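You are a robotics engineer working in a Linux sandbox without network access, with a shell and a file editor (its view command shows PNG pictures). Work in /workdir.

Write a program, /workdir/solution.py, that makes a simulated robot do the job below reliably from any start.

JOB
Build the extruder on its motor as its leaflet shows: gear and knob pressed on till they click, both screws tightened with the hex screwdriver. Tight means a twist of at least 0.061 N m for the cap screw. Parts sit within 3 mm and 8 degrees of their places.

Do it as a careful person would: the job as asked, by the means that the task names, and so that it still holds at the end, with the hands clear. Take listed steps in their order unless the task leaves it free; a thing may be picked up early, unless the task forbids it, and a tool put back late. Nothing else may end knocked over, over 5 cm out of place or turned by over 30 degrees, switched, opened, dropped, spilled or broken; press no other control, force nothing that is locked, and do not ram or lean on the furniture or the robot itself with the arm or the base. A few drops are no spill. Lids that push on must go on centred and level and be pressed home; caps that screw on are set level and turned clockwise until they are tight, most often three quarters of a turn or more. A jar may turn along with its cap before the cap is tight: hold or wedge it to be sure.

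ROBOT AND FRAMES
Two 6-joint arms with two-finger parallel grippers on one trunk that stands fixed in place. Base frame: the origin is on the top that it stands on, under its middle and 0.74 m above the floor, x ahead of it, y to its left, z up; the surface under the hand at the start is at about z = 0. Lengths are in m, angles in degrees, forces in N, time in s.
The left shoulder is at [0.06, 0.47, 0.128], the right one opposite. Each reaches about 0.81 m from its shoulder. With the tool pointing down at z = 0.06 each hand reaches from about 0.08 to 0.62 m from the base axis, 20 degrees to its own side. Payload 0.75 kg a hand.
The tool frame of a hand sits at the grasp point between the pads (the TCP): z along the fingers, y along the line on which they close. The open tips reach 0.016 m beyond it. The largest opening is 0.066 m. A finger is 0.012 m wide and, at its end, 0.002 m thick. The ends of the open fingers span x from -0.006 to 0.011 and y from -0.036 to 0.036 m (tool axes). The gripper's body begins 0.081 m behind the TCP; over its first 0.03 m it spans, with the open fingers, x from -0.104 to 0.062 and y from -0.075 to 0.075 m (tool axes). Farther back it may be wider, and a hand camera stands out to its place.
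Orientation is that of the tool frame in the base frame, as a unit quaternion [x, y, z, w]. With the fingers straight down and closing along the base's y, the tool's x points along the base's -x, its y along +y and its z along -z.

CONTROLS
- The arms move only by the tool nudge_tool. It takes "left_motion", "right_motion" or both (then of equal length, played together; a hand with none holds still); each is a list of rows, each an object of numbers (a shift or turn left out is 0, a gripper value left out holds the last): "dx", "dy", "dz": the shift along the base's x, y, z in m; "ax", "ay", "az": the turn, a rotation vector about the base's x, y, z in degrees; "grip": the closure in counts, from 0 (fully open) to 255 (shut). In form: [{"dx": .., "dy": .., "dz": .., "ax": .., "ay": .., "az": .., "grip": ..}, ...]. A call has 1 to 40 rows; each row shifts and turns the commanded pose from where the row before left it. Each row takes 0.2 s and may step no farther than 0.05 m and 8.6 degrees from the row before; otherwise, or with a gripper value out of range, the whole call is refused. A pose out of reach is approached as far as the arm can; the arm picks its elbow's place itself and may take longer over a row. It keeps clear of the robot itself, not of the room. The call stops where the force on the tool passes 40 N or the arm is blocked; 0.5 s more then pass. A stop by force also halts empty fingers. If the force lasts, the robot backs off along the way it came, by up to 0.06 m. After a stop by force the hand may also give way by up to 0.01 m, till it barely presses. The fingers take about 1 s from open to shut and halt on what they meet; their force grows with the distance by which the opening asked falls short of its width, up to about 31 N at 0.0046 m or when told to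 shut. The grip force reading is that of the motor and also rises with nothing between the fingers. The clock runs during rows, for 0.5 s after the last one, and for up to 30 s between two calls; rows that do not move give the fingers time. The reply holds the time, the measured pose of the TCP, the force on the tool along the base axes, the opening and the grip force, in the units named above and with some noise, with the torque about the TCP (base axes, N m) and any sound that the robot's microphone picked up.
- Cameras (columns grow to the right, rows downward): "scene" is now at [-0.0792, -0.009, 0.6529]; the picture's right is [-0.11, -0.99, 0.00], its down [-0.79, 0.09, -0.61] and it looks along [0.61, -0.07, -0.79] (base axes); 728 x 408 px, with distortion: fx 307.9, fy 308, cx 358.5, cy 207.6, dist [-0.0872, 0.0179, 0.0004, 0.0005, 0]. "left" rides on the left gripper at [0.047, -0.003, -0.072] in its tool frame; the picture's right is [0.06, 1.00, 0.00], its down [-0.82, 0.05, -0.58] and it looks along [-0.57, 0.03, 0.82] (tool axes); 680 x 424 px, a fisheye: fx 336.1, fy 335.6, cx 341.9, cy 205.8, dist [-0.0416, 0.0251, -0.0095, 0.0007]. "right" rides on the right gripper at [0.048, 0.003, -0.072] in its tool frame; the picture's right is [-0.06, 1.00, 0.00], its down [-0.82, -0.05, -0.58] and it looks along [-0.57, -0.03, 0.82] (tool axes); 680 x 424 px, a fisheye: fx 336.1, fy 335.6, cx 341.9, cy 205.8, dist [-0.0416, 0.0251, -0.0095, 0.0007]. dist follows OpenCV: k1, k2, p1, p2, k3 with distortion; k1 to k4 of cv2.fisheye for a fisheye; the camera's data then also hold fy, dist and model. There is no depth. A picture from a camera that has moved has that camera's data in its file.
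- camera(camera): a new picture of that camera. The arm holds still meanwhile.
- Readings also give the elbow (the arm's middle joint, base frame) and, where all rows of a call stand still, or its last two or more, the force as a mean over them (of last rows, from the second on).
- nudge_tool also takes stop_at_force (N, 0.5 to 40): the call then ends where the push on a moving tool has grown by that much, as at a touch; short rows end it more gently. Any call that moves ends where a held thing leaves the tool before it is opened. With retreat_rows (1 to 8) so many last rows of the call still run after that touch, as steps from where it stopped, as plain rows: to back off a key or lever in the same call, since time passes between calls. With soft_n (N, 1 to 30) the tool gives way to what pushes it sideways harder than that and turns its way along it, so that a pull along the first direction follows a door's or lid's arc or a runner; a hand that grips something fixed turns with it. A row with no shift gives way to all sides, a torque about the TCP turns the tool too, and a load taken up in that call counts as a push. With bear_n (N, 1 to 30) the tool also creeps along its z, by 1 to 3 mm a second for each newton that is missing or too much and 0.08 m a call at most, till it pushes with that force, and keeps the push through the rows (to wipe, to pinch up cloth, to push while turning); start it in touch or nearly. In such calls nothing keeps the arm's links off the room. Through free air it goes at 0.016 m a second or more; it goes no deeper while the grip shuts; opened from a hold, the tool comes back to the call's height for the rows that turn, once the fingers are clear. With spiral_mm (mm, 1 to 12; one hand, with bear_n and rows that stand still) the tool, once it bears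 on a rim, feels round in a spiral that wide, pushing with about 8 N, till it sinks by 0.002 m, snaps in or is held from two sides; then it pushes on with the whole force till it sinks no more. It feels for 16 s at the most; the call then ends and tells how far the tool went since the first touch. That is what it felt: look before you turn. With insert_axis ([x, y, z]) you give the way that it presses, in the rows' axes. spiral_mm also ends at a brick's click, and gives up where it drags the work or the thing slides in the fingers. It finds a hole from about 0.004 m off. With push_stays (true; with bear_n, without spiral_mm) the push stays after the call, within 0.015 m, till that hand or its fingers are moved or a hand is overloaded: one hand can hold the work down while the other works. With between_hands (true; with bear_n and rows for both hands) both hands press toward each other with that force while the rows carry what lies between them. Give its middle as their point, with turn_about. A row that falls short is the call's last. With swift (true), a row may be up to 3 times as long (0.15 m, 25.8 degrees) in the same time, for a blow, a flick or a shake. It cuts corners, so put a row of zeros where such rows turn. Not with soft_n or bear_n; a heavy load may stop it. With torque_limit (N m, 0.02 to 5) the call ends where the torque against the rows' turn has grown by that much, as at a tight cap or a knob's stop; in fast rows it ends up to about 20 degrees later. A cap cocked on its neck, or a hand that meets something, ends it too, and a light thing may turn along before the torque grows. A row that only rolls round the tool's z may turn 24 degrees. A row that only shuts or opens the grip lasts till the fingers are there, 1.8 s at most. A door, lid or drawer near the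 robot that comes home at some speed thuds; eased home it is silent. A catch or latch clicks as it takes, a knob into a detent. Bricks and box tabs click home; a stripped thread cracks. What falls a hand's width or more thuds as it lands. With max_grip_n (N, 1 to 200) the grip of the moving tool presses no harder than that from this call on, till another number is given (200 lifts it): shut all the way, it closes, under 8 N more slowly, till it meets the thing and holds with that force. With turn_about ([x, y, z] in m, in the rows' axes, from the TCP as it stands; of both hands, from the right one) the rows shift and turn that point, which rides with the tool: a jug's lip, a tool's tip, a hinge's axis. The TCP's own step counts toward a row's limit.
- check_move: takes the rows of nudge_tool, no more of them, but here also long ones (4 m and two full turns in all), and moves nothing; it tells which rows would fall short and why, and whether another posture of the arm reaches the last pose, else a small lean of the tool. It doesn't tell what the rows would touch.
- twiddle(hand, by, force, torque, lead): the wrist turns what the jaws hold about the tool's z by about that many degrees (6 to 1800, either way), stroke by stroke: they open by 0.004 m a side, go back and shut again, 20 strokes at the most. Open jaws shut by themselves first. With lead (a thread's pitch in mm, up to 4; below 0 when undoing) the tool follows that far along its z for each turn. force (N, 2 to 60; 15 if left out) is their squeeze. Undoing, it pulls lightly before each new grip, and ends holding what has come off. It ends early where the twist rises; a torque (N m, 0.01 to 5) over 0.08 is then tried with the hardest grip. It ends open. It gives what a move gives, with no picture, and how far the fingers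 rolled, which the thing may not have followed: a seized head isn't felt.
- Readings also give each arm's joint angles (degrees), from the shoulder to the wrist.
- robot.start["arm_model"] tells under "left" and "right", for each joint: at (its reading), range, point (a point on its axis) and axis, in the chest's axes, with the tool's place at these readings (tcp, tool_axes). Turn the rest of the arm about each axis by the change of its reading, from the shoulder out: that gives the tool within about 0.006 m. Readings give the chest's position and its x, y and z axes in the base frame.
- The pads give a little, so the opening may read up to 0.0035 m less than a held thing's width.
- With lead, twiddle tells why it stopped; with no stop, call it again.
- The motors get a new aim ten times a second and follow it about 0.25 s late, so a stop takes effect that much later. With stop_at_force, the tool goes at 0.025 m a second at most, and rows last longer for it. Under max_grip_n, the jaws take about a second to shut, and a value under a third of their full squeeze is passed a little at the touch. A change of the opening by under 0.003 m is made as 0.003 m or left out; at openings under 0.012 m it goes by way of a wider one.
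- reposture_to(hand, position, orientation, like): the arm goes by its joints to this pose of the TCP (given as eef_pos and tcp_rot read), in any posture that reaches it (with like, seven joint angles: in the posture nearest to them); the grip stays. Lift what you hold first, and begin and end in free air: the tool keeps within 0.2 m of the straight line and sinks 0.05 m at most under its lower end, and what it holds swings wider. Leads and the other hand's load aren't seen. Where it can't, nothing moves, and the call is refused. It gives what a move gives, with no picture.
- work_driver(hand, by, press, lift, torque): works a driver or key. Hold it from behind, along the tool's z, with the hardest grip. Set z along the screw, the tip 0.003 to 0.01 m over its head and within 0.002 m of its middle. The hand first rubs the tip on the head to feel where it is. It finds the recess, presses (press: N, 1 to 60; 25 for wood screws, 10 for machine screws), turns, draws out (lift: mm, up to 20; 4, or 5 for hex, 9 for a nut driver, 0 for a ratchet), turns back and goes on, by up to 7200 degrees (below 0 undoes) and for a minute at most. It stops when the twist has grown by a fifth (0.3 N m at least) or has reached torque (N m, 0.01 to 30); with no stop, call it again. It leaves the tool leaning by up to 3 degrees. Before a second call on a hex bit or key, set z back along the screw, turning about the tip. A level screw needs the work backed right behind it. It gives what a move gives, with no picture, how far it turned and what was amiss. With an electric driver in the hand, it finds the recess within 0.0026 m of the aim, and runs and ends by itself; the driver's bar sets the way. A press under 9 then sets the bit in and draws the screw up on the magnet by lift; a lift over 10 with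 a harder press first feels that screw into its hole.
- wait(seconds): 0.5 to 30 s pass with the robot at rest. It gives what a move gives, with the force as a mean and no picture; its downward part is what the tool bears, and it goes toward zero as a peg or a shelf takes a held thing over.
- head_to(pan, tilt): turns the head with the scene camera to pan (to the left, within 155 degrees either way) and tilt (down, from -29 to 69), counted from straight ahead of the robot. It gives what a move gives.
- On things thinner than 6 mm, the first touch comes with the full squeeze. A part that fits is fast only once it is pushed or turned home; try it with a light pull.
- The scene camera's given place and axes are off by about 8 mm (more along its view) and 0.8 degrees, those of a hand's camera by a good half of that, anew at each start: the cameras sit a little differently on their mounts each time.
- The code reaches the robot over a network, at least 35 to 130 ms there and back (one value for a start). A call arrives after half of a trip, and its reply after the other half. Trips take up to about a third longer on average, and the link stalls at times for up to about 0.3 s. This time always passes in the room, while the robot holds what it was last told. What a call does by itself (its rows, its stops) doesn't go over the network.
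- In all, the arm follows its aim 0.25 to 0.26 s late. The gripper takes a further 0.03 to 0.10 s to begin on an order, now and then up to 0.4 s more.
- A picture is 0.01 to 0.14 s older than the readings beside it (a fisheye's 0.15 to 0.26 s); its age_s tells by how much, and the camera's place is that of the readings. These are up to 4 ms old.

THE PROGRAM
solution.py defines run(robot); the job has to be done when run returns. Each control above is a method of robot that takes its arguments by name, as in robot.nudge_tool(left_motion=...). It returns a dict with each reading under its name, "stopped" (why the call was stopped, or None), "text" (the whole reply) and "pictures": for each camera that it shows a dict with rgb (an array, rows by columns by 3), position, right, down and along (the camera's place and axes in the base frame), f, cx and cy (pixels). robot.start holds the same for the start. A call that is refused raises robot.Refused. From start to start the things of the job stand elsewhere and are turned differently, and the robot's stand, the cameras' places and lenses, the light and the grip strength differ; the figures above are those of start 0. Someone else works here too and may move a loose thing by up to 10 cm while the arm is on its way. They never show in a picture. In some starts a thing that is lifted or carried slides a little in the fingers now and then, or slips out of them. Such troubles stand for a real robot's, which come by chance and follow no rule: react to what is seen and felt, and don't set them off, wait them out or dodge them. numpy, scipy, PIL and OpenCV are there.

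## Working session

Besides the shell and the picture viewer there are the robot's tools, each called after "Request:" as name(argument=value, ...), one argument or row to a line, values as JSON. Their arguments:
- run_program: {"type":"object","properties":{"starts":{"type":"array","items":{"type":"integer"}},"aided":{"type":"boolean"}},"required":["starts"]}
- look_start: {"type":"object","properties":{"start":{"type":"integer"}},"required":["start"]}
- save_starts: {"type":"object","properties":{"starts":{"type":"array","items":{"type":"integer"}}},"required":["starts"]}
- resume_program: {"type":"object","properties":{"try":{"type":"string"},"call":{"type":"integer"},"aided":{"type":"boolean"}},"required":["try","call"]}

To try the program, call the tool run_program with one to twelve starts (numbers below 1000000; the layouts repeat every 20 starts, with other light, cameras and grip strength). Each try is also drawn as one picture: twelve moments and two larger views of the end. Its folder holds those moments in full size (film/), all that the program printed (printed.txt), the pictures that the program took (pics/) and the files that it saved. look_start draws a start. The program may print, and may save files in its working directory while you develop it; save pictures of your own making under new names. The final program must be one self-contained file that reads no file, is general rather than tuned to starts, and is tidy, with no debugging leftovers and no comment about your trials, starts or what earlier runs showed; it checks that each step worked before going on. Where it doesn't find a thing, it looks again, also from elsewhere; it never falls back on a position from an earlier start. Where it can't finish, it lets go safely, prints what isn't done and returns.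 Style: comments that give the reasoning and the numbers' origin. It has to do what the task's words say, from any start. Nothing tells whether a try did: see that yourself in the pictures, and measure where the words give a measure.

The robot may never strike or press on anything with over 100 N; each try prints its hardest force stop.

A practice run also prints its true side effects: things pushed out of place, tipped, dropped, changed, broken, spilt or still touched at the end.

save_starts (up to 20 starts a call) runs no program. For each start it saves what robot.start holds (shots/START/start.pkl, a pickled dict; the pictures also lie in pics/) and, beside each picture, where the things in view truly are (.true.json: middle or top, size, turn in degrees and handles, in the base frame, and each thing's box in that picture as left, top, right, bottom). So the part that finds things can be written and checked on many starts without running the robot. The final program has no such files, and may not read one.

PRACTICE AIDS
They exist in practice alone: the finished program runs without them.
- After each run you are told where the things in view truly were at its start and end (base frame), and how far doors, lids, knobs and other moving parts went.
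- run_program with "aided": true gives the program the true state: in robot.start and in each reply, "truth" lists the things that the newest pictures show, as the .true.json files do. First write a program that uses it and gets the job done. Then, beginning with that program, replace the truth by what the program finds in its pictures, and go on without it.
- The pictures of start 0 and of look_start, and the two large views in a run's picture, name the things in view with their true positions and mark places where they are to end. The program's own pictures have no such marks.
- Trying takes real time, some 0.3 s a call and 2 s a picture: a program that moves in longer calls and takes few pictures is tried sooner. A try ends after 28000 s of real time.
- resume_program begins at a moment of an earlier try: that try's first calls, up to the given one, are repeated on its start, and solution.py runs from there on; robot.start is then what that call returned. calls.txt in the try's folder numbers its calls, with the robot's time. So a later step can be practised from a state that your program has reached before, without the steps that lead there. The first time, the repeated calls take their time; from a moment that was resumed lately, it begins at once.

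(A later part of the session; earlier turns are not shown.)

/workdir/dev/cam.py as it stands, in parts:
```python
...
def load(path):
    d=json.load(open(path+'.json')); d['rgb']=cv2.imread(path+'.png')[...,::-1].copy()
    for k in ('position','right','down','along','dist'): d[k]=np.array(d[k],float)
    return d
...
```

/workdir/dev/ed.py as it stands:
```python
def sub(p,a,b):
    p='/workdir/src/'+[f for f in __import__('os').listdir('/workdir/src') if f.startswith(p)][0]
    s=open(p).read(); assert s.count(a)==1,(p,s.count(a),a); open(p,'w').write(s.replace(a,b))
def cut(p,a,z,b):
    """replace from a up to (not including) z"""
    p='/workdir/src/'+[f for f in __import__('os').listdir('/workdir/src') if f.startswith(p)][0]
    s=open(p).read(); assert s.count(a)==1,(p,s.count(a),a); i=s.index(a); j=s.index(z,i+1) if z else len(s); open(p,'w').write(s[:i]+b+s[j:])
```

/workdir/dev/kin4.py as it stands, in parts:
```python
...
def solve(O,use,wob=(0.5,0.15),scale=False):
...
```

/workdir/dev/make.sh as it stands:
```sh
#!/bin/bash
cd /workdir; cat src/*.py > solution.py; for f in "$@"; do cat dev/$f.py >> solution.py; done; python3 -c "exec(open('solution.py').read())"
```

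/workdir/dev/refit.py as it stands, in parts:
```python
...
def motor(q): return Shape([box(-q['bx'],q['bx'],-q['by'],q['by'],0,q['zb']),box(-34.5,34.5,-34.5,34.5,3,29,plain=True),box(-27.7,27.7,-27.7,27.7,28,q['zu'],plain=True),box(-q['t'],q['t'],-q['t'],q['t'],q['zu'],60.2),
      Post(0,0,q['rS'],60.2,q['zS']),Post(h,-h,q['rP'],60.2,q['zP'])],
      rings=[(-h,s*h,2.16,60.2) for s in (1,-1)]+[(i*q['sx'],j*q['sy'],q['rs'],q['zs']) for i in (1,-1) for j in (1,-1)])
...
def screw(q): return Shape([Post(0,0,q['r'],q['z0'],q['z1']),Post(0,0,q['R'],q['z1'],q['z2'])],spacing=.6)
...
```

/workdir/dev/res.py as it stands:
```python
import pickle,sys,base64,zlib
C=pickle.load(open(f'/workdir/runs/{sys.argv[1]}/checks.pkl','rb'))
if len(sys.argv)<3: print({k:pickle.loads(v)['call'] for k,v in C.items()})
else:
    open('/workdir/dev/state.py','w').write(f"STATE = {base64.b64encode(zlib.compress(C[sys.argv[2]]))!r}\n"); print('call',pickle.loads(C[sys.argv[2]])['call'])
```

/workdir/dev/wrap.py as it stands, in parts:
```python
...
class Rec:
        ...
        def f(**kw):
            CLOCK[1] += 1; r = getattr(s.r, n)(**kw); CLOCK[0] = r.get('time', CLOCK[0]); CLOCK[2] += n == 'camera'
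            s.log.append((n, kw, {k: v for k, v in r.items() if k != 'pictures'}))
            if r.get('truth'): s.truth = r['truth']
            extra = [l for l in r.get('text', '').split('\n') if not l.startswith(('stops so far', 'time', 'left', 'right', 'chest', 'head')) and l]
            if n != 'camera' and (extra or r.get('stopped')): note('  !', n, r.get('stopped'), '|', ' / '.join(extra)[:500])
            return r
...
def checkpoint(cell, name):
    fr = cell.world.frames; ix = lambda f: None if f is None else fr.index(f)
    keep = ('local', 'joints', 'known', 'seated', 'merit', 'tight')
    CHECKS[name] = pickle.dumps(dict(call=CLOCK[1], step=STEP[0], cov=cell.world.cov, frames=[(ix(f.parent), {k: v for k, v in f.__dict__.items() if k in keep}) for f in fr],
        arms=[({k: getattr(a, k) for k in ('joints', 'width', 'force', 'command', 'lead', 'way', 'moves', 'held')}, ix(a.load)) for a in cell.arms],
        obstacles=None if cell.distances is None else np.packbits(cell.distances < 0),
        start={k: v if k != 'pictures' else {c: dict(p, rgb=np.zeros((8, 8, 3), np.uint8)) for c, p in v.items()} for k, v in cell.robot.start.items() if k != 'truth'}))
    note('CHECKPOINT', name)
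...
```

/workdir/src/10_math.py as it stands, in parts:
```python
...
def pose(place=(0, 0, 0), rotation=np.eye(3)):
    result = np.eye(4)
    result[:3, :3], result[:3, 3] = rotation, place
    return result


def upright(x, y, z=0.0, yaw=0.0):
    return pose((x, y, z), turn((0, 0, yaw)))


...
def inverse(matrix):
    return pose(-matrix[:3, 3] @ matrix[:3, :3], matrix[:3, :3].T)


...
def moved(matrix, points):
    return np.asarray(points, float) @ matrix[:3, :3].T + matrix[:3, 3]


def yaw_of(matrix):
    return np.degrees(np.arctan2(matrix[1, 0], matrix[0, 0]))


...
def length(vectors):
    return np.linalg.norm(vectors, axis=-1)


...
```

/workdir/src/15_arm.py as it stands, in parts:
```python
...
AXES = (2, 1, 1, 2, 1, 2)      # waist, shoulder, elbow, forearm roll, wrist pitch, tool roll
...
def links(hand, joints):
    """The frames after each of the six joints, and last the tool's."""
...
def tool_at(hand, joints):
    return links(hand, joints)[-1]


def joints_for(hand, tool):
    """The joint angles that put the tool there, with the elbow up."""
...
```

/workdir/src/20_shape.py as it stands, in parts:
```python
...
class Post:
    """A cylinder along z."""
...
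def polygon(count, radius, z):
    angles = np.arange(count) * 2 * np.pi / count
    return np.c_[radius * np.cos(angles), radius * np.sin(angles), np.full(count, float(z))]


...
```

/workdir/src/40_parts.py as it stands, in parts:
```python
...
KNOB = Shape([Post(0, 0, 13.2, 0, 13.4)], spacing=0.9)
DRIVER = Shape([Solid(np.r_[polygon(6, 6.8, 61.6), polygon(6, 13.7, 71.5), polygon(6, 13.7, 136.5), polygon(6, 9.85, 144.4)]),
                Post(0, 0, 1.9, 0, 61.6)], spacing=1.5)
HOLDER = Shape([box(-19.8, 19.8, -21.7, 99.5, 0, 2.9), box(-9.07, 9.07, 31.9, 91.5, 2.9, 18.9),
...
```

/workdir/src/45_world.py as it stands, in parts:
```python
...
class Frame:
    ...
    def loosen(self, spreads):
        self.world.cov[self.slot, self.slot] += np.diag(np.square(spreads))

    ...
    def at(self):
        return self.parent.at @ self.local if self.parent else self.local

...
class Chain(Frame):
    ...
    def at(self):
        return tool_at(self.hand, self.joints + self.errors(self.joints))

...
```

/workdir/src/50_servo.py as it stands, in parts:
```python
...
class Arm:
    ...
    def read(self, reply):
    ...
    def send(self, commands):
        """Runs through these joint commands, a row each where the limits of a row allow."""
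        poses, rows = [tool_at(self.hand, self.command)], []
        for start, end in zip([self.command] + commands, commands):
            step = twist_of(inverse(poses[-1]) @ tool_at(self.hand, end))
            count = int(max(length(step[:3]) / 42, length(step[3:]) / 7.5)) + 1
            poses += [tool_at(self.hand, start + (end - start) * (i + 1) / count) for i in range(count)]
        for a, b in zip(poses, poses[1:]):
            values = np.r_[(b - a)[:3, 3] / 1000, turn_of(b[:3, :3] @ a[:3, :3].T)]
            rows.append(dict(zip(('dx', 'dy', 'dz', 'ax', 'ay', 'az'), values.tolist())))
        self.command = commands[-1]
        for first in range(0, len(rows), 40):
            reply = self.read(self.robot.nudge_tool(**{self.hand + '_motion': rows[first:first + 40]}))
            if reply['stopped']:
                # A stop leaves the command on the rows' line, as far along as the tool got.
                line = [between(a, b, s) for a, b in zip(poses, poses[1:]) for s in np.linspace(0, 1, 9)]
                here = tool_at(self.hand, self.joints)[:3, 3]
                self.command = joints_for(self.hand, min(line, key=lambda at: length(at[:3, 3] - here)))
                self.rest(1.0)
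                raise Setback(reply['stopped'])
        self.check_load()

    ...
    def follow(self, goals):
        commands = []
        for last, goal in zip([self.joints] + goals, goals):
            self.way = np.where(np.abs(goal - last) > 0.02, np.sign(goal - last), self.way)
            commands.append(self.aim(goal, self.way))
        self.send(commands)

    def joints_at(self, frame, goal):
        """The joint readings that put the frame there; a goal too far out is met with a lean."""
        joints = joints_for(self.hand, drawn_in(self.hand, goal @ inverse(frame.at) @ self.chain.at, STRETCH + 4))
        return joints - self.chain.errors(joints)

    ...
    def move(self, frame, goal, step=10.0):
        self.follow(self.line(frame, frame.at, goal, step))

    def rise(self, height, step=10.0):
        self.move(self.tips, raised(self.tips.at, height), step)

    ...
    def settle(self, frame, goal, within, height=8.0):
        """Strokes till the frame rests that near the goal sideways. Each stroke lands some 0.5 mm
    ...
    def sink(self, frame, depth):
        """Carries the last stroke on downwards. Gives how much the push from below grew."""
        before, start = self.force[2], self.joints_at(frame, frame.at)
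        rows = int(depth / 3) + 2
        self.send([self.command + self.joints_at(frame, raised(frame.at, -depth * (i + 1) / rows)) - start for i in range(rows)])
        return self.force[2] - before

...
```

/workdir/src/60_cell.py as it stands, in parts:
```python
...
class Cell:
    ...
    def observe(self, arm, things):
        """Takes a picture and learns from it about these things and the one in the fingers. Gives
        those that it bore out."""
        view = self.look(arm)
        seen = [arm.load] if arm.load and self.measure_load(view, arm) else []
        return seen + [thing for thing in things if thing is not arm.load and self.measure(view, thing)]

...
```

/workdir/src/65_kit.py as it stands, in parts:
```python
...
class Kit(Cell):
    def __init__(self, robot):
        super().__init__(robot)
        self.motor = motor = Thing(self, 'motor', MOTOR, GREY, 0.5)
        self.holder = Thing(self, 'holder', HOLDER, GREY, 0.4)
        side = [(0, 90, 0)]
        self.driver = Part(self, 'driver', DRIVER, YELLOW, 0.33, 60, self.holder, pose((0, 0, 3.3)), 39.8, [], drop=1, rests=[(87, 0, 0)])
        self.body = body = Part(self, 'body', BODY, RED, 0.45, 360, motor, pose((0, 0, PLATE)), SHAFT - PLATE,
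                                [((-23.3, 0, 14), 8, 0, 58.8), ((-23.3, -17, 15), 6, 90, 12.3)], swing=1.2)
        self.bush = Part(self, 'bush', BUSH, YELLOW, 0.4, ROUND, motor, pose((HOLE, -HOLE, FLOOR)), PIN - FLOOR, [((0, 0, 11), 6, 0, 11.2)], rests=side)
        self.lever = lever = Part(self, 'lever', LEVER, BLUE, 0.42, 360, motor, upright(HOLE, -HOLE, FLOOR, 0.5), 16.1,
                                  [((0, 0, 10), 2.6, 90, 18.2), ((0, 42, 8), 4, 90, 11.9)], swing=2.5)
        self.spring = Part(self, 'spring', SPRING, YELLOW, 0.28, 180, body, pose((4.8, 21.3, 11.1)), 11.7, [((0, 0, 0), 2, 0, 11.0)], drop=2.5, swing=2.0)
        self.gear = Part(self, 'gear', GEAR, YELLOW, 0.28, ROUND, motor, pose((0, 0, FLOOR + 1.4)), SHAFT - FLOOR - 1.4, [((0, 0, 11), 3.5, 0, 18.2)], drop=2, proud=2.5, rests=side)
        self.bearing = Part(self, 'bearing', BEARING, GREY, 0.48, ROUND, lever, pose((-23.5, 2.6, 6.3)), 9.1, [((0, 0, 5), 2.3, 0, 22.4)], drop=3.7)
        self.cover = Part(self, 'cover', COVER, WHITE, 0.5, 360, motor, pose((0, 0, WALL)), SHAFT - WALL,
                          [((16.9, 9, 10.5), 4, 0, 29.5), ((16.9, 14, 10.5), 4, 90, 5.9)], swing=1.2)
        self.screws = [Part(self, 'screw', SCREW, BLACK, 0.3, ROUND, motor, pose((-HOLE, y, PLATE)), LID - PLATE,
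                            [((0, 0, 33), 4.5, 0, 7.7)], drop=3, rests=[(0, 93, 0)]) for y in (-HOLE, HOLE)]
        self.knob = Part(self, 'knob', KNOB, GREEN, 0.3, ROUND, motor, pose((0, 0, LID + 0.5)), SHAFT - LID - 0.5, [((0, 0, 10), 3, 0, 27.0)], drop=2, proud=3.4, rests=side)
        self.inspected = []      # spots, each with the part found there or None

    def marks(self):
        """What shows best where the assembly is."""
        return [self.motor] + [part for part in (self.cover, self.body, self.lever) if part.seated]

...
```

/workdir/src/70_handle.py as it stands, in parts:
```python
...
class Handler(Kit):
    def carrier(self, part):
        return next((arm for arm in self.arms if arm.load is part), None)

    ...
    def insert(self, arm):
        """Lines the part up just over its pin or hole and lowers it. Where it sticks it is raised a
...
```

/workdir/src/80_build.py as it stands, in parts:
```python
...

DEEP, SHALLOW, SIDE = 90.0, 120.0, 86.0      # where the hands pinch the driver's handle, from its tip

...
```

```bash
cd /workdir/dev; cat > n1.py <<'E'
from lib import *
L,S=pickle.load(open(f'/workdir/runs/{sys.argv[1]}/log.pkl','rb'))
C=np.array([0.1,0.13,0.12,0.47,0.45,0.47])
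cmd=np.eye(4); out=[]
for n,kw,r in L:
    if n=='camera': continue
    T=pose(1000*np.array(r['right_eef_pos']),Rotation.from_quat(r['right_tcp_rot']).as_matrix()); q=joints_for('right',T)
    F=np.array(r.get('right_mean force',r['right_wrist_force'])); M=np.array(r['right_moment']); fr=links('right',q)
    tau=np.array([(np.cross((T[:3,3]-f[:3,3])/1000,F)+M)@f[:3,a] for f,a in zip(fr,AXES)])
    qc=q-C*tau
    print(n[:5],len(kw.get('right_motion',[])),'q',q,'tau',tau,'cmd',tool_at('right',qc)[:3,3])
E
python3 n1.py 026_start6 | cut -c1-150
```

```text
nudge 3 q [ 65.14  35.43  41.72   0.22 105.56  -0.98] tau [0.12 1.22 2.57 0.   2.03 0.01] cmd [273.64  -7.41 207.73]
nudge 3 q [ 65.15  35.47  41.62   0.22 105.61  -0.97] tau [-0.02  1.38  2.43 -0.    1.75 -0.  ] cmd [273.31  -7.71 207.94]
nudge 3 q [ 65.15  35.52  41.53   0.22 105.66  -0.97] tau [-0.13  1.32  2.29 -0.1   1.67  0.01] cmd [273.01  -7.65 207.89]
nudge 3 q [ 65.15  35.52  41.53   0.22 105.66  -0.97] tau [-0.1   1.29  2.18 -0.08  1.57 -0.05] cmd [272.99  -7.85 207.8 ]
nudge 3 q [ 65.15  35.55  41.47   0.22 105.68  -0.96] tau [-0.1   1.19  1.98 -0.08  1.4  -0.01] cmd [272.86  -8.02 207.57]
nudge 3 q [ 65.16  35.58  41.42   0.22 105.71  -0.96] tau [ 0.11  1.03  1.85  0.01  1.36 -0.03] cmd [273.14  -8.12 207.31]
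nudge 3 q [ 65.16  35.61  41.36   0.22 105.74  -0.95] tau [-0.12  0.9   1.6  -0.09  1.17  0.  ] cmd [272.67  -8.18 207.02]
nudge 3 q [ 65.16  35.61  41.36   0.22 105.74  -0.95] tau [ 0.11  1.02  1.65 -0.    1.15 -0.01] cmd [272.95  -8.35 207.19]
nudge 3 q [ 65.16  35.61  41.36   0.22 105.74  -0.95] tau [-0.12  0.66  1.41 -0.06  1.12 -0.01] cmd [272.68  -8.28 206.63]
nudge 1 q [ 65.15  35.67  41.11   0.24 105.92   0.06] tau [-0.27  1.68  2.53 -0.12  1.7  -0.01] cmd [272.89  -7.26 209.15]
nudge 1 q [ 65.15  35.67  41.12   0.27 105.91   1.04] tau [-0.21  1.33  2.03 -0.08  1.38 -0.01] cmd [272.75  -7.81 208.46]
nudge 1 q [ 65.14  35.67  41.13   0.29 105.91   2.02] tau [-0.02  0.77  1.85 -0.02  1.55  0.06] cmd [273.13  -7.64 207.69]
nudge 1 q [ 65.15  35.68  41.01   0.31 106.01   2.97] tau [ 0.08  1.55  2.42  0.03  1.66 -0.02] cmd [273.15  -7.55 209.43]
nudge 1 q [ 65.13  35.69  40.99   0.34 106.02   4.13] tau [ 0.62  0.53  1.62  0.23  1.46 -0.  ] cmd [273.85  -8.19 207.78]
nudge 1 q [ 65.18  35.65  41.06   0.2  105.96   4.97] tau [0.12 0.84 1.83 0.05 1.48 0.01] cmd [273.18  -7.86 208.27]
nudge 1 q [ 65.15  36.05  40.44   0.29 106.27   6.  ] tau [-0.11  1.39  2.44 -0.03  1.8  -0.  ] cmd [273.42  -6.41 208.86]
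nudge 1 q [ 65.18  36.05  40.44   0.23 106.34   7.18] tau [ 0.32  1.35  1.99  0.1   1.3  -0.04] cmd [273.48  -7.67 208.55]
nudge 1 q [ 65.2   36.01  40.76   0.19 105.84   0.57] tau [ 0.01 -1.1  -1.59  0.04 -1.01 -0.  ] cmd [271.7  -10.4  202.47]
nudge 1 q [ 65.2   36.06  40.67   0.08 105.99  -6.55] tau [-0.02  0.62  1.06  0.02  0.73  0.02] cmd [273.27  -7.91 205.89]
nudge 1 q [ 65.17  35.98  40.9    0.12 105.73 -13.52] tau [-0.35 -0.93 -1.3  -0.15 -0.79  0.  ] cmd [271.79  -9.98 202.32]
nudge 1 q [ 65.17  35.86  41.09   0.21 105.95 -20.32] tau [ 0.03  0.22  0.81 -0.08  0.75 -0.01] cmd [272.59  -8.72 204.98]
nudge 1 q [ 65.15  35.93  40.91   0.28 105.73 -27.37] tau [-0.1  -0.28 -0.49 -0.01 -0.32 -0.  ] cmd [272.16  -9.28 203.91]
nudge 1 q [ 65.19  35.88  41.     0.01 105.73 -34.3 ] tau [-0.03  0.73  0.95  0.02  0.52  0.04] cmd [273.31  -8.44 205.88]
nudge 1 q [ 65.19  36.01  40.77   0.33 105.84 -41.4 ] tau [0.51 0.34 0.95 0.16 0.82 0.  ] cmd [273.36  -7.54 205.41]
nudge 1 q [ 65.19  36.14  40.55   0.3  106.05 -48.5 ] tau [0.31 0.42 0.39 0.12 0.23 0.  ] cmd [272.78  -8.54 205.2 ]
nudge 10 q [ 65.19  36.1   40.47   0.16 106.09 -38.74] tau [-0.17 -0.34 -0.79 -0.09 -0.61  0.  ] cmd [271.86  -9.79 204.4 ]
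nudge 10 q [ 65.19  36.14  40.46   0.18 106.13 -28.82] tau [ 0.17 -0.18 -0.41  0.06 -0.33 -0.02] cmd [272.47  -9.54 204.58]
nudge 10 q [ 65.21  36.3   39.76   0.29 106.94 -19.04] tau [-0.2   1.25  2.53 -0.11  2.03  0.  ] cmd [272.79  -6.16 209.92]
nudge 10 q [ 65.21  36.3   39.76   0.3  106.91  -8.68] tau [-0.1   1.32  2.15 -0.06  1.57  0.02] cmd [272.6   -6.89 209.79]
nudge 10 q [ 65.2   36.34  39.69   0.3  106.93   1.11] tau [ 0.21  0.43  0.62  0.08  0.48 -0.02] cmd [272.34  -8.77 207.92]
nudge 10 q [ 65.21  36.42  39.56   0.3  106.99  10.98] tau [0.21 1.06 1.85 0.06 1.39 0.01] cmd [272.99  -7.07 209.22]
nudge 10 q [ 65.24  36.54  39.41   0.24 107.14  21.21] tau [ 0.21 -0.05 -0.2   0.04 -0.14 -0.03] cmd [271.82  -9.55 206.54]
nudge 10 q [ 65.25  36.53  39.45   0.18 107.1   31.07] tau [-0.35  1.05  1.82 -0.12  1.35 -0.02] cmd [272.34  -6.8  208.79]
nudge 10 q [ 65.25  36.54  39.38   0.2  107.16  31.95] tau [-0.06  2.02  2.74 -0.05  1.75 -0.04] cmd [272.87  -6.33 210.73]
nudge 10 q [ 65.23  36.6   39.25   0.23 107.22  33.1 ] tau [ 0.43  1.21  1.96  0.14  1.43 -0.03] cmd [273.42  -7.05 209.46]
nudge 10 q [ 65.22  36.62  39.39   0.19 107.15  34.28] tau [-0.01 -0.88 -1.3   0.01 -0.84  0.01] cmd [271.37 -10.58 204.41]
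nudge 10 q [ 65.19  36.52  39.61   0.28 106.94  35.  ] tau [-0.07  0.66  1.57 -0.01  1.37  0.01] cmd [272.95  -6.85 207.5 ]
nudge 10 q [ 65.23  36.47  40.16   0.31 106.43  36.1 ] tau [ 0.25 -1.14 -1.81  0.08 -1.26  0.04] cmd [271.16 -10.71 201.25]
nudge 10 q [ 65.21  36.59  39.99   0.52 106.62  36.96] tau [-0.25 -0.86 -1.6  -0.15 -1.19 -0.  ] cmd [269.99 -10.17 201.49]
nudge 10 q [ 65.23  36.83  39.04   0.56 107.33  38.17] tau [0.06 1.48 1.83 0.04 1.08 0.01] cmd [271.9   -6.61 208.7 ]
nudge 10 q [ 65.21  36.7   39.37   0.59 107.13  39.1 ] tau [-0.05  0.46  0.83 -0.02  0.62 -0.  ] cmd [271.39  -7.46 206.46]
nudge 3 q [ 65.22  36.71  39.59   0.4  107.04  18.66] tau [ 0.31  1.34  2.13  0.13  1.52 -0.  ] cmd [272.96  -6.64 206.99]
nudge 3 q [ 65.19  36.61  39.79   0.29 106.92  -2.46] tau [-0.25  0.45  0.36 -0.07  0.18  0.01] cmd [271.73  -8.89 204.92]
nudge 3 q [ 65.21  36.6   40.12   0.04 106.58 -23.24] tau [-0.12  0.26 -0.57 -0.02 -0.81  0.01] cmd [271.96 -10.47 202.64]
nudge 3 q [ 65.25  36.65  40.01  -0.21 106.64 -44.35] tau [-0.57  1.12  1.3  -0.21  0.72 -0.02] cmd [272.97  -7.78 204.7 ]
nudge 3 q [ 65.26  36.76  40.16  -0.25 106.3  -65.62] tau [-0.17  1.09  1.17 -0.03  0.55  0.02] cmd [273.84  -7.42 202.91]
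nudge 3 q [ 65.25  36.42  41.33  -0.24 105.35 -86.54] tau [ 0.25 -0.53 -2.11  0.07 -1.97  0.04] cmd [272.48 -11.71 196.35]
nudge 3 q [  65.23   36.41   41.69   -0.04  105.2  -107.2 ] tau [-0.35  0.27 -1.2  -0.11 -1.51 -0.  ] cmd [271.51 -10.69 196.06]
nudge 3 q [  65.3    36.37   41.9     0.13  105.03 -128.34] tau [ 0.06  0.98 -0.05 -0.04 -0.69  0.  ] cmd [271.56  -9.03 196.77]
nudge 7 q [  65.29   36.29   41.81   -0.01  105.1  -107.71] tau [-0.1   0.54 -0.44 -0.05 -0.86  0.02] cmd [271.7   -9.54 197.25]
nudge 7 q [ 65.27  36.26  41.09  -0.02 105.8  -86.83] tau [-0.03  0.36 -0.07 -0.01 -0.31 -0.03] cmd [272.12  -9.5  201.1 ]
nudge 7 q [ 65.31  36.29  40.97  -0.25 105.83 -65.73] tau [-0.05  0.75  0.84  0.02  0.46  0.01] cmd [273.22  -8.24 202.33]
nudge 7 q [ 65.36  36.19  40.73  -0.13 106.25 -44.88] tau [-0.09  1.37  1.89 -0.09  1.16  0.  ] cmd [272.38  -7.6  205.81]
nudge 7 q [ 65.32  36.29  39.88   0.05 106.88 -23.94] tau [-0.02  1.32  2.13 -0.06  1.55 -0.01] cmd [272.45  -7.05 209.28]
nudge 7 q [ 65.33  36.39  40.     0.22 106.83  -2.76] tau [ 0.05  0.83  1.22 -0.04  0.77  0.01] cmd [271.36  -8.02 206.71]
nudge 7 q [ 65.29  36.39  39.72   0.5  106.84  18.14] tau [ 0.05  0.19  0.29 -0.02  0.29  0.  ] cmd [270.71  -8.05 206.86]
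nudge 7 q [ 65.21  36.44  39.81   0.71 106.61  39.02] tau [ 0.08 -0.67 -1.08  0.01 -0.78  0.03] cmd [270.3   -9.2  204.26]
wait 0 q [ 65.23  36.45  39.87   0.64 106.62  39.16] tau [ 0.05 -0.47 -0.92 -0.03 -0.75  0.02] cmd [270.24  -9.33 204.18]
wait 0 q [ 65.2   36.42  39.98   0.64 106.54  39.13] tau [ 0.03 -0.15 -0.37 -0.02 -0.38  0.01] cmd [270.72  -8.8  204.54]
wait 0 q [ 65.19  36.45  39.88   0.64 106.61  39.12] tau [0.09 0.79 1.1  0.02 0.7  0.01] cmd [271.73  -7.11 206.61]
wait 0 q [ 65.18  36.47  39.86   0.64 106.62  39.11] tau [ 0.06  0.65  0.9   0.02  0.58 -0.01] cmd [271.7   -7.29 206.33]
wait 0 q [ 65.17  36.48  39.83   0.64 106.63  39.1 ] tau [ 0.04  0.67  0.8  -0.02  0.48  0.01] cmd [271.65  -7.43 206.31]
wait 0 q [ 65.13  36.59  39.64   0.73 106.78  39.08] tau [ 0.09  0.46  0.59 -0.01  0.35  0.  ] cmd [271.71  -7.66 205.95]
wait 0 q [ 65.12  36.6   39.65   0.73 106.77  39.18] tau [-0.02  0.54  0.58 -0.06  0.32 -0.02] cmd [271.64  -7.64 205.94]
wait 0 q [ 65.14  36.57  39.7    0.73 106.74  39.2 ] tau [-0.07  0.38  0.45 -0.09  0.25  0.  ] cmd [271.31  -7.71 205.68]
```

```bash
cd /workdir; python3 - <<'E'
import sys; sys.path.insert(0,'dev')
from ed import *
sub('40',"polygon(6, 6.8, 61.6), polygon(6, 13.7, 71.5), polygon(6, 13.7, 136.5), polygon(6, 9.85, 144.4)","polygon(6, 6.8, 60.3), polygon(6, 13.7, 70.2), polygon(6, 13.7, 135.2), polygon(6, 9.85, 143.1)")
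sub('40',"Post(0, 0, 1.9, 0, 61.6)","Post(0, 0, 1.9, 0, 60.3)")
sub('65',"pose((0, 0, 3.3)), 39.8","pose((0, 0, 4.6)), 38.5")
sub('80',"DEEP, SHALLOW, SIDE = 90.0, 120.0, 86.0","DEEP, SHALLOW, SIDE = 89.0, 119.0, 85.0")
E
cat > dev/h1.py <<'E'
def HOOK(b):
    arm=b.carrier(b.driver); screw=b.screws[0]; driver=b.driver
    driver.local=driver.local@pose((0,0,1.3))
    off=lambda:(driver.at-screw.at)[:3,3]-(0,0,35)
    yaw0=yaw_of(driver.at)
    over=lambda h,y:upright(*moved(screw.at,(0,0,35+h)),yaw0+y)
    b.observe(arm,b.marks()+[screw])
    for t in range(10):
        y=30+t*6
        arm.settle(driver,over(1.0,y),0.3,5); P=[off()]
        for i in range(2): arm.sink(driver,2); P.append(off())
        for i in range(3):
            arm.send([arm.command+(0,0,0,0,0,7*(k+1)) for k in range(3)]); P.append(off())
        print(t,' | '.join(' '.join(f'{x:.1f}' for x in p) for p in P))
        arm.rise(8,4)
E
dev/make.sh wrap state h1
```

```text
(no output)
```

Request:
resume_program(
  try="020_start6",
  call=607,
)

```text
start 6: the program ran to its end; ended at 1114 s after 117 calls; force stops 0; side effects: ex driver is still touched; picture: runs/027_start6/film.png
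truly, at the start (base frame, m): extruder body middle [0.271, 0.151, 0.011], turned -93.0 degrees; pivot bush middle [0.21, -0.183, 0.008], turned -41.0 degrees; tension lever middle [0.137, 0.203, 0.007], turned 122.0 degrees; idler bearing middle [0.363, -0.08, 0.004], turned -64.0 degrees; extruder cover middle [0.468, 0.233, 0.007], turned 152.0 degrees; pressure spring middle [0.379, 0.034, 0.005], turned -168.0 degrees; cap screw middle [0.345, -0.15, 0.022], turned 90.0 degrees; cap screw middle [0.345, -0.184, 0.022], turned 90.0 degrees; drive gear middle [0.238, 0.009, 0.007], turned 7.0 degrees; feed knob middle [0.181, -0.059, 0.007], turned -99.0 degrees; hex screwdriver middle [0.343, -0.231, 0.076], turned -90.0 degrees; extruder leaflet middle [0.538, -0.104, 0.133], turned -92.0 degrees; spring rest middle [0.245, -0.22, 0.003], turned -90.0 degrees; spent cartridge middle [0.292, 0.385, 0.028], turned -78.0 degrees; new cartridge middle [0.261, 0.483, 0.028], turned -155.0 degrees; fan hood middle [0.39, 0.48, 0.02], turned -96.0 degrees
truly, at the end (base frame, m): extruder body middle [0.289, 0.02, 0.071], turned -89.0 degrees; tension lever middle [0.303, 0.024, 0.073], turned -89.0 degrees; idler bearing middle [0.29, -0.002, 0.076], turned 0.0 degrees; extruder cover middle [0.29, 0.019, 0.089], turned -90.0 degrees; pressure spring middle [0.294, 0.041, 0.071], turned -89.0 degrees; cap screw middle [0.267, -0.004, 0.077], turned -31.0 degrees; cap screw middle [0.266, 0.043, 0.077], turned -125.0 degrees; feed knob middle [0.181, -0.059, 0.007], turned -99.0 degrees; hex screwdriver middle [0.265, -0.003, 0.178], turned -34.0 degrees; spring rest middle [0.245, -0.22, 0.003], turned -90.0 degrees; spent cartridge middle [0.292, 0.385, 0.028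], turned -78.0 degrees; extruder leaflet middle [0.538, -0.104, 0.133], turned -92.0 degrees; new cartridge middle [0.261, 0.483, 0.028], turned -155.0 degrees; fan hood middle [0.39, 0.48, 0.02], turned -96.0 degrees; filter tub middle [0.28, 0.64, 0.033], turned -90.0 degrees
0 0.2 -0.3 0.3 | -0.1 -0.4 -0.5 | -0.5 0.7 -2.0 | -0.4 0.4 -2.1 | -0.9 -0.6 -2.1 | -1.3 -0.7 -2.0
1 -0.1 0.1 0.1 | -0.2 -0.5 -0.8 | -0.1 -0.2 -0.7 | -1.3 -0.9 0.1 | -0.6 0.1 1.0 | -1.2 -0.2 1.1
2 -0.3 -0.1 0.0 | -0.3 -0.7 -0.8 | -0.2 -0.6 -0.7 | 0.1 -0.3 -0.6 | -0.5 -0.7 -0.5 | -0.9 -0.9 -2.4
3 -0.4 0.2 0.8 | -0.3 0.2 -0.4 | -0.3 0.3 -0.4 | -0.9 0.7 -0.4 | -1.6 0.8 -0.3 | -2.2 -0.4 -0.1
4 0.1 0.0 1.4 | 0.0 0.3 -0.1 | -0.2 0.4 -0.4 | -0.1 0.9 -0.4 | -1.1 0.2 -0.6 | -1.5 -0.9 0.1
5 0.0 -0.3 1.3 | -0.1 -0.7 -0.5 | 0.1 -0.4 -0.6 | 0.4 -1.0 -1.8 | 0.1 -1.4 -2.1 | -0.6 -0.8 -2.0
6 -0.4 0.0 -0.1 | -0.4 -0.3 -0.5 | -0.5 -0.3 -0.4 | -0.7 0.6 -0.4 | -0.5 0.8 -0.3 | -0.7 0.5 -0.2
7 -0.2 -0.0 0.6 | -0.2 0.2 -0.5 | -0.1 0.5 -0.4 | -0.5 1.0 -0.5 | -1.5 -0.6 -0.3 | -1.4 -0.3 -0.1
8 -0.4 0.1 0.3 | -0.6 0.1 -0.7 | -0.6 0.2 -0.7 | -0.7 0.4 -0.7 | -0.9 0.9 -0.7 | -1.2 -0.4 -0.4
9 -0.5 0.4 1.9 | -0.6 0.2 -0.3 | -0.4 0.6 -0.5 | -0.7 1.3 -0.7 | -0.5 0.9 -0.7 | -1.1 0.7 -0.6
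sim 1114 s, 724 calls, 1 pictures, cpu 1 s
```

```bash
cd /workdir; cat > dev/h1.py <<'E'
def HOOK(b):
    arm=b.carrier(b.driver); screw=b.screws[0]; driver=b.driver
    driver.local=driver.local@pose((0,0,1.3))
    head=moved(screw.at,(0,0,35)); top=[0.0]
    off=lambda:(driver.at-b.motor.at@screw.seat)[:3,3]-(0,0,35)
    Mz=lambda:b.robot.log[-1][2][arm.hand+'_moment'][2]
    yaw0=yaw_of(driver.at)+arm.joints[5]+160
    over=lambda h:upright(*moved(b.motor.at@screw.seat,(0,0,35+h)),yaw0)
    level=-0.5; done=False
    for t in range(16):
        arm.move(driver,over(level+7)); 
        if t%3==0:
            arm.grip.loosen((0.2,0.03,0.2,0.1,0.5,0.1)); b.observe(arm,b.marks())
            print('  axis',(inverse(arm.tool.at)@driver.at)[:3,3])
        arm.settle(driver,over(level+1.5),0.35,5); P=[(*off(),0)]
        arm.sink(driver,off()[2]-level+(4,6)[t%2]); P.append((*off(),0))
        while arm.command[5]<150:
            fix=pose((*(-0.6*off()[:2]),0))
            d=joints_for(arm.hand,fix@tool_at(arm.hand,arm.command))-arm.command
            step=21 if level>-5.8 else 9
            arm.send([arm.command+(d+(0,0,0,0,0,step))*(k+1)/3 for k in range(3)]); P.append((*off(),Mz()))
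            if length(off()[:2])>3.2: break
            if abs(Mz())>0.12: done=True; break
        P=np.array(P)
        print(t,'z',' '.join(f'{z:.1f}' for z in P[:,2]),'| r',' '.join(f'{10*r:.0f}' for r in length(P[:,:2])),'| M',' '.join(f'{100*m:.0f}' for m in P[2:,3]))
        if done: break
        level=min(level,np.sort(P[1:,2])[1]+1.7)
        arm.rise(9,4)
    checkpoint(b,'end')
E
dev/make.sh wrap state h1
```

```text
(no output)
```

Request:
resume_program(
  try="020_start6",
  call=607,
)

```text
start 6: the program ran to its end; ended at 967 s after 27 calls; force stops 0; side effects: ex driver is still touched; picture: runs/028_start6/film.png
truly, at the start (base frame, m): extruder body middle [0.271, 0.151, 0.011], turned -93.0 degrees; pivot bush middle [0.21, -0.183, 0.008], turned -41.0 degrees; tension lever middle [0.137, 0.203, 0.007], turned 122.0 degrees; idler bearing middle [0.363, -0.08, 0.004], turned -64.0 degrees; extruder cover middle [0.468, 0.233, 0.007], turned 152.0 degrees; pressure spring middle [0.379, 0.034, 0.005], turned -168.0 degrees; cap screw middle [0.345, -0.15, 0.022], turned 90.0 degrees; cap screw middle [0.345, -0.184, 0.022], turned 90.0 degrees; drive gear middle [0.238, 0.009, 0.007], turned 7.0 degrees; feed knob middle [0.181, -0.059, 0.007], turned -99.0 degrees; hex screwdriver middle [0.343, -0.231, 0.076], turned -90.0 degrees; extruder leaflet middle [0.538, -0.104, 0.133], turned -92.0 degrees; spring rest middle [0.245, -0.22, 0.003], turned -90.0 degrees; spent cartridge middle [0.292, 0.385, 0.028], turned -78.0 degrees; new cartridge middle [0.261, 0.483, 0.028], turned -155.0 degrees; fan hood middle [0.39, 0.48, 0.02], turned -96.0 degrees
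truly, at the end (base frame, m): extruder body middle [0.289, 0.02, 0.071], turned -89.0 degrees; tension lever middle [0.303, 0.024, 0.073], turned -89.0 degrees; extruder cover middle [0.29, 0.019, 0.089], turned -90.0 degrees; pressure spring middle [0.294, 0.041, 0.071], turned -89.0 degrees; cap screw middle [0.266, -0.004, 0.077], turned -10.0 degrees; cap screw middle [0.266, 0.043, 0.077], turned -125.0 degrees; feed knob middle [0.181, -0.059, 0.007], turned -99.0 degrees; hex screwdriver middle [0.268, -0.004, 0.18], turned 129.0 degrees; spring rest middle [0.245, -0.22, 0.003], turned -90.0 degrees; spent cartridge middle [0.292, 0.385, 0.028], turned -78.0 degrees; extruder leaflet middle [0.538, -0.104, 0.133], turned -92.0 degrees; new cartridge middle [0.261, 0.483, 0.028], turned -155.0 degrees; fan hood middle [0.39, 0.48, 0.02], turned -96.0 degrees; filter tub middle [0.28, 0.64, 0.033], turned -90.0 degrees
  axis [-0.06 -0.49 88.22]
0 z 0.6 -1.6 -2.3 -2.2 -2.2 -2.1 -0.6 2.7 3.2 3.5 4.7 5.3 5.5 4.4 0.4 0.5 -1.7 | r 5 4 3 4 5 5 3 9 13 11 8 0 18 7 7 8 4 | M 0 5 2 2 4 -2 3 -1 -1 -1 1 -1 -4 -1 1
)
    ~~~~~~~~~^^^^^^^^^^
  File "solution.py", line 800, in send
    reply = self.read(self.robot.nudge_tool(**{self.hand + '_motion': rows[first:first + 40]}))
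                      ~~~~~~~~~~~~~~~~~~~~~^^^^^^^^^^^^^^^^^^^^^^^^^^^^^^^^^^^^^^^^^^^^^^^^^^^
  File "solution.py", line 1939, in f
    CLOCK[1] += 1; r = getattr(s.r, n)(**kw); CLOCK[0] = r.get('time', CLOCK[0]); CLOCK[2] += n == 'camera'
                       ~~~~~~~~~~~~~~~^^^^^^
    return self._answer()
           ~~~~~~~~~~~~^^
Refused: row 1 steps farther than a row can; nothing moved

sim 967 s, 634 calls, 1 pictures, cpu 1 s
```

```bash
cd /workdir; python3 - <<'E'
import sys; sys.path.insert(0,'dev')
from ed import *
sub('50',"count = int(max(length(step[:3]) / 42, length(step[3:]) / 7.5)) + 1","count = int(max(length(step[:3]) / 42, length(step[3:]) / 7.5, np.abs(end - start).max() / 7.5)) + 1")
E
cat > dev/h1.py <<'E'
def HOOK(b):
    arm=b.carrier(b.driver); screw=b.screws[0]; driver=b.driver
    driver.local=driver.local@pose((0,0,1.3))
    off=lambda:(driver.at-b.motor.at@screw.seat)[:3,3]-(0,0,35)
    Mz=lambda:b.robot.log[-1][2][arm.hand+'_moment'][2]
    yaw0=yaw_of(driver.at)+arm.joints[5]+160
    over=lambda h:upright(*moved(b.motor.at@screw.seat,(0,0,35+h)),yaw0)
    level=-0.5; done=False
    arm.rise(12,4)
    c=tool_at(arm.hand,arm.command)
    arm.read(b.robot.reposture_to(hand=arm.hand,position=(c[:3,3]/1000).tolist(),orientation=Rotation.from_matrix(c[:3,:3]).as_quat().tolist()))
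    def slopes():
        tip=driver.at[:3,3]
        return np.array([np.radians(np.cross(f[:3,a],tip-f[:3,3])) for f,a in zip(links(arm.hand,arm.joints),AXES)]).T
    for t in range(14):
        arm.follow([arm.joints_at(driver,over(level+9))])
        if t%3==0:
            arm.grip.loosen((0.2,0.03,0.2,0.1,0.5,0.1)); b.observe(arm,b.marks())
            print('  axis',(inverse(arm.tool.at)@driver.at)[:3,3])
        arm.settle(driver,over(level+1.5),0.35,5); P=[(*off(),0)]
        arm.sink(driver,off()[2]-level+(4,7)[t%2]); P.append((*off(),0))
        while arm.command[5]<150:
            d=np.zeros(6); d[[0,4]]=np.linalg.solve(slopes()[:2,[0,4]],-0.6*off()[:2])
            step=21 if level>-5.8 else 9
            arm.send([arm.command+(d+(0,0,0,0,0,step))*(k+1)/3 for k in range(3)]); P.append((*off(),Mz()))
            if length(off()[:2])>3.2: break
            if abs(Mz())>0.12: done=True; break
        P=np.array(P)
        print(t,'z',' '.join(f'{z:.1f}' for z in P[:,2]),'| r',' '.join(f'{10*r:.0f}' for r in length(P[:,:2])),'| M',' '.join(f'{100*m:.0f}' for m in P[2:,3]))
        if done: break
        level=min(level,np.sort(P[1:,2])[1]+1.7)
        arm.rise(9,4)
    checkpoint(b,'end')
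E
dev/make.sh wrap state h1
```

```text
(no output)
```

Request:
resume_program(
  try="020_start6",
  call=607,
)

```text
start 6: the program ran to its end; ended at 1455 s after 325 calls; force stops 0; side effects: ex driver is still touched; picture: runs/029_start6/film.png
truly, at the start (base frame, m): extruder body middle [0.271, 0.151, 0.011], turned -93.0 degrees; pivot bush middle [0.21, -0.183, 0.008], turned -41.0 degrees; tension lever middle [0.137, 0.203, 0.007], turned 122.0 degrees; idler bearing middle [0.363, -0.08, 0.004], turned -64.0 degrees; extruder cover middle [0.468, 0.233, 0.007], turned 152.0 degrees; pressure spring middle [0.379, 0.034, 0.005], turned -168.0 degrees; cap screw middle [0.345, -0.15, 0.022], turned 90.0 degrees; cap screw middle [0.345, -0.184, 0.022], turned 90.0 degrees; drive gear middle [0.238, 0.009, 0.007], turned 7.0 degrees; feed knob middle [0.181, -0.059, 0.007], turned -99.0 degrees; hex screwdriver middle [0.343, -0.231, 0.076], turned -90.0 degrees; extruder leaflet middle [0.538, -0.104, 0.133], turned -92.0 degrees; spring rest middle [0.245, -0.22, 0.003], turned -90.0 degrees; spent cartridge middle [0.292, 0.385, 0.028], turned -78.0 degrees; new cartridge middle [0.261, 0.483, 0.028], turned -155.0 degrees; fan hood middle [0.39, 0.48, 0.02], turned -96.0 degrees
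truly, at the end (base frame, m): extruder body middle [0.289, 0.02, 0.071], turned -89.0 degrees; tension lever middle [0.303, 0.024, 0.073], turned -89.0 degrees; idler bearing middle [0.29, -0.002, 0.075], turned 0.0 degrees; extruder cover middle [0.29, 0.019, 0.089], turned -90.0 degrees; pressure spring middle [0.294, 0.041, 0.071], turned -89.0 degrees; cap screw middle [0.267, -0.003, 0.073], turned 41.0 degrees; cap screw middle [0.266, 0.043, 0.077], turned -125.0 degrees; feed knob middle [0.181, -0.059, 0.007], turned -99.0 degrees; hex screwdriver middle [0.267, -0.004, 0.16], turned -63.0 degrees; spring rest middle [0.245, -0.22, 0.003], turned -90.0 degrees; extruder leaflet middle [0.538, -0.104, 0.133], turned -92.0 degrees; spent cartridge middle [0.292, 0.385, 0.028], turned -78.0 degrees; new cartridge middle [0.261, 0.483, 0.028], turned -155.0 degrees; fan hood middle [0.39, 0.48, 0.02], turned -96.0 degrees; filter tub middle [0.28, 0.64, 0.033], turned -90.0 degrees
  axis [ 0.61 -0.37 88.27]
0 z 0.6 -1.5 -2.2 -2.1 -1.7 -1.6 -1.0 -0.3 -0.2 -0.8 -0.6 -0.6 -0.6 -0.5 -0.8 -0.8 -0.2 | r 0 4 6 2 2 4 6 7 15 9 10 12 7 4 8 7 12 | M -1 0 -3 0 2 2 1 0 -1 1 -1 1 -1 1 2
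1 z 0.4 -1.7 -1.7 -1.7 -1.5 -1.3 -1.2 -1.5 -1.3 -1.6 -1.4 -1.4 -1.0 -1.0 -0.6 -1.8 -1.4 | r 3 6 5 4 3 6 7 4 7 5 7 12 14 15 13 11 9 | M 1 2 -1 2 0 4 -3 2 0 2 1 -4 4 0 0
2 z 1.8 -0.5 -0.9 -0.6 -0.8 -0.3 -0.8 -0.5 -0.0 0.0 0.2 0.2 0.5 1.0 0.9 0.4 0.5 | r 3 4 3 6 6 7 2 9 7 11 9 13 10 9 6 11 11 | M -2 3 1 -1 4 -3 3 2 2 0 2 -1 -3 3 0
  axis [ 0.6  -0.35 88.11]
3 z 0.5 -1.6 -1.5 -1.4 -0.9 -0.4 -0.5 -0.4 -1.2 -1.1 -0.9 -0.8 -0.8 -0.9 -0.8 -0.9 -0.8 | r 2 9 6 5 3 10 10 16 3 7 5 8 8 12 13 10 2 | M -2 1 0 1 4 2 0 -2 1 3 0 2 1 -1 4
4 z 1.2 -1.7 -1.5 -1.0 -0.6 -0.3 -1.6 -0.8 -0.8 -1.2 -0.4 -0.2 -0.1 0.1 -0.0 -0.3 -0.1 | r 1 7 8 7 1 7 2 9 9 8 7 10 10 9 8 7 7 | M 1 2 2 3 0 -4 3 0 -2 3 -2 -2 -1 2 2
5 z 1.0 -1.9 -1.8 -1.8 -1.9 -1.8 -1.6 -2.0 -1.6 -1.7 -2.3 -2.3 -2.2 -2.2 -2.1 -2.1 -2.1 | r 4 6 8 5 5 6 2 3 9 4 9 10 12 12 10 12 13 | M -4 2 2 4 2 0 0 -3 0 -1 4 1 6 3 2
  axis [ 0.52 -0.11 87.99]
6 z 0.9 -3.6 -3.4 -3.4 -3.1 -2.9 -2.8 -2.7 -2.7 -2.7 -2.6 -2.4 1.3 1.3 1.5 1.0 0.0 | r 5 8 10 8 11 13 12 13 14 14 15 16 23 30 20 8 2 | M 2 1 3 0 0 3 2 3 5 0 -1 0 0 -1 -1
7 z 0.1 -0.9 -1.1 -2.5 -3.3 -3.3 -3.4 -3.2 -3.3 -3.3 -3.4 -3.4 -3.3 -3.2 -3.2 -1.6 -2.6 | r 2 3 7 13 7 6 8 5 9 8 8 10 15 16 15 10 14 | M -4 0 1 1 1 0 4 3 3 1 1 4 2 0 4
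8 z -0.2 -1.5 -2.0 -1.8 -2.3 -2.0 -3.8 -3.8 -3.7 -3.7 -3.5 -3.4 -3.4 -3.3 -1.3 -1.1 -0.9 | r 5 9 10 4 4 5 5 5 8 9 12 11 15 16 9 14 9 | M -1 -1 0 3 1 2 0 0 0 -2 1 2 -1 1 2
  axis [ 0.65 -0.1  87.97]
9 z 0.6 -3.1 -4.1 -4.2 -4.2 -4.3 -4.4 -4.5 -4.5 -4.5 -4.3 -4.2 -4.1 -4.1 -4.0 -4.0 -3.9 | r 7 11 8 10 8 6 5 6 8 9 10 11 14 14 15 15 8 | M 3 -1 2 2 2 -1 0 1 2 6 2 0 1 1 2
10 z -1.7 -5.4 -5.3 -5.3 -5.1 -4.8 -4.8 -4.7 -4.6 -4.6 -4.4 -4.3 -4.3 -4.0 -4.0 -3.6 -3.1 | r 3 6 7 7 8 11 11 11 12 13 17 17 17 18 15 12 10 | M 2 3 4 1 -1 2 2 4 3 -2 2 1 1 3 2
11 z -2.7 -3.9 -3.8 -3.7 -3.7 -3.6 -3.5 -3.5 -5.2 -5.5 -5.7 -5.6 -5.6 -5.5 -5.4 -5.3 -5.3 | r 3 12 11 12 6 3 5 7 6 6 5 8 12 13 13 10 12 | M 1 1 6 0 -3 2 2 4 1 0 3 0 4 3 -4
  axis [ 1.57  0.25 87.98]
12 z -3.2 -6.1 -6.0 -6.0 -6.0 -5.9 -5.8 -5.8 -5.9 -5.9 | r 1 6 8 5 6 9 11 12 14 16 | M 5 1 1 4 1 2 3 19
sim 1455 s, 932 calls, 5 pictures, cpu 3 s
```

```bash
cd /workdir; ls -l --time-style=full-iso runs/029_start6 runs/029_start6/pics runs/028_start6/pics runs/027_start6/pics runs/027_start6/log.txt runs/020_start6/log.txt runs/020_start6/solution.py | cut -c24-120; grep '!' runs/029_start6/log.txt | head; tail -12 runs/029_start6/calls.txt; python3 dev/res.py 029_start6
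```

```text
t  50680 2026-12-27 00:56:11.817832191 +0000 runs/020_start6/log.txt
t 109236 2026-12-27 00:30:49.730506068 +0000 runs/020_start6/solution.py
t    978 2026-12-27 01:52:43.863370115 +0000 runs/027_start6/log.txt



t    272 1970-01-01 00:00:00.000000000 +0000 666_right.json
t 366751 1970-01-01 00:00:00.000000000 +0000 666_right.png



t    278 1970-01-01 00:00:00.000000000 +0000 667_right.json
t 356852 1970-01-01 00:00:00.000000000 +0000 667_right.png



t   20366 1970-01-01 00:00:00.000000000 +0000 calls.txt
t  632686 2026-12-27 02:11:38.040049958 +0000 checks.pkl
t    4096 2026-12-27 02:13:00.000941550 +0000 film
t 1213911 1970-01-01 00:00:00.000000000 +0000 film.png
t 1151473 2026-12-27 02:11:38.036937631 +0000 log.pkl
t    2730 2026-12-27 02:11:38.036529353 +0000 log.txt
t    4096 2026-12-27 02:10:59.609477462 +0000 pics
t    2312 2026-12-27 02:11:38.032937631 +0000 printed.txt
t  282098 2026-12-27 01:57:31.478777185 +0000 solution.py



t    275 1970-01-01 00:00:00.000000000 +0000 669_right.json
t 358846 1970-01-01 00:00:00.000000000 +0000 669_right.png
t    277 1970-01-01 00:00:00.000000000 +0000 744_right.json
t 359179 1970-01-01 00:00:00.000000000 +0000 744_right.png
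t    278 1970-01-01 00:00:00.000000000 +0000 814_right.json
t 357020 1970-01-01 00:00:00.000000000 +0000 814_right.png
t    277 1970-01-01 00:00:00.000000000 +0000 896_right.json
t 358931 1970-01-01 00:00:00.000000000 +0000 896_right.png
t    278 1970-01-01 00:00:00.000000000 +0000 983_right.json
t 360646 1970-01-01 00:00:00.000000000 +0000 983_right.png
921 1440.7 s nudge_tool
922 1442.5 s nudge_tool
923 1444.3 s nudge_tool
924 1445.5 s nudge_tool
925 1446.7 s nudge_tool
926 1447.9 s nudge_tool
927 1449.0 s nudge_tool
928 1450.2 s nudge_tool
929 1451.4 s nudge_tool
930 1452.6 s nudge_tool
931 1453.8 s nudge_tool
932 1455.0 s nudge_tool
{'end': 932}
```

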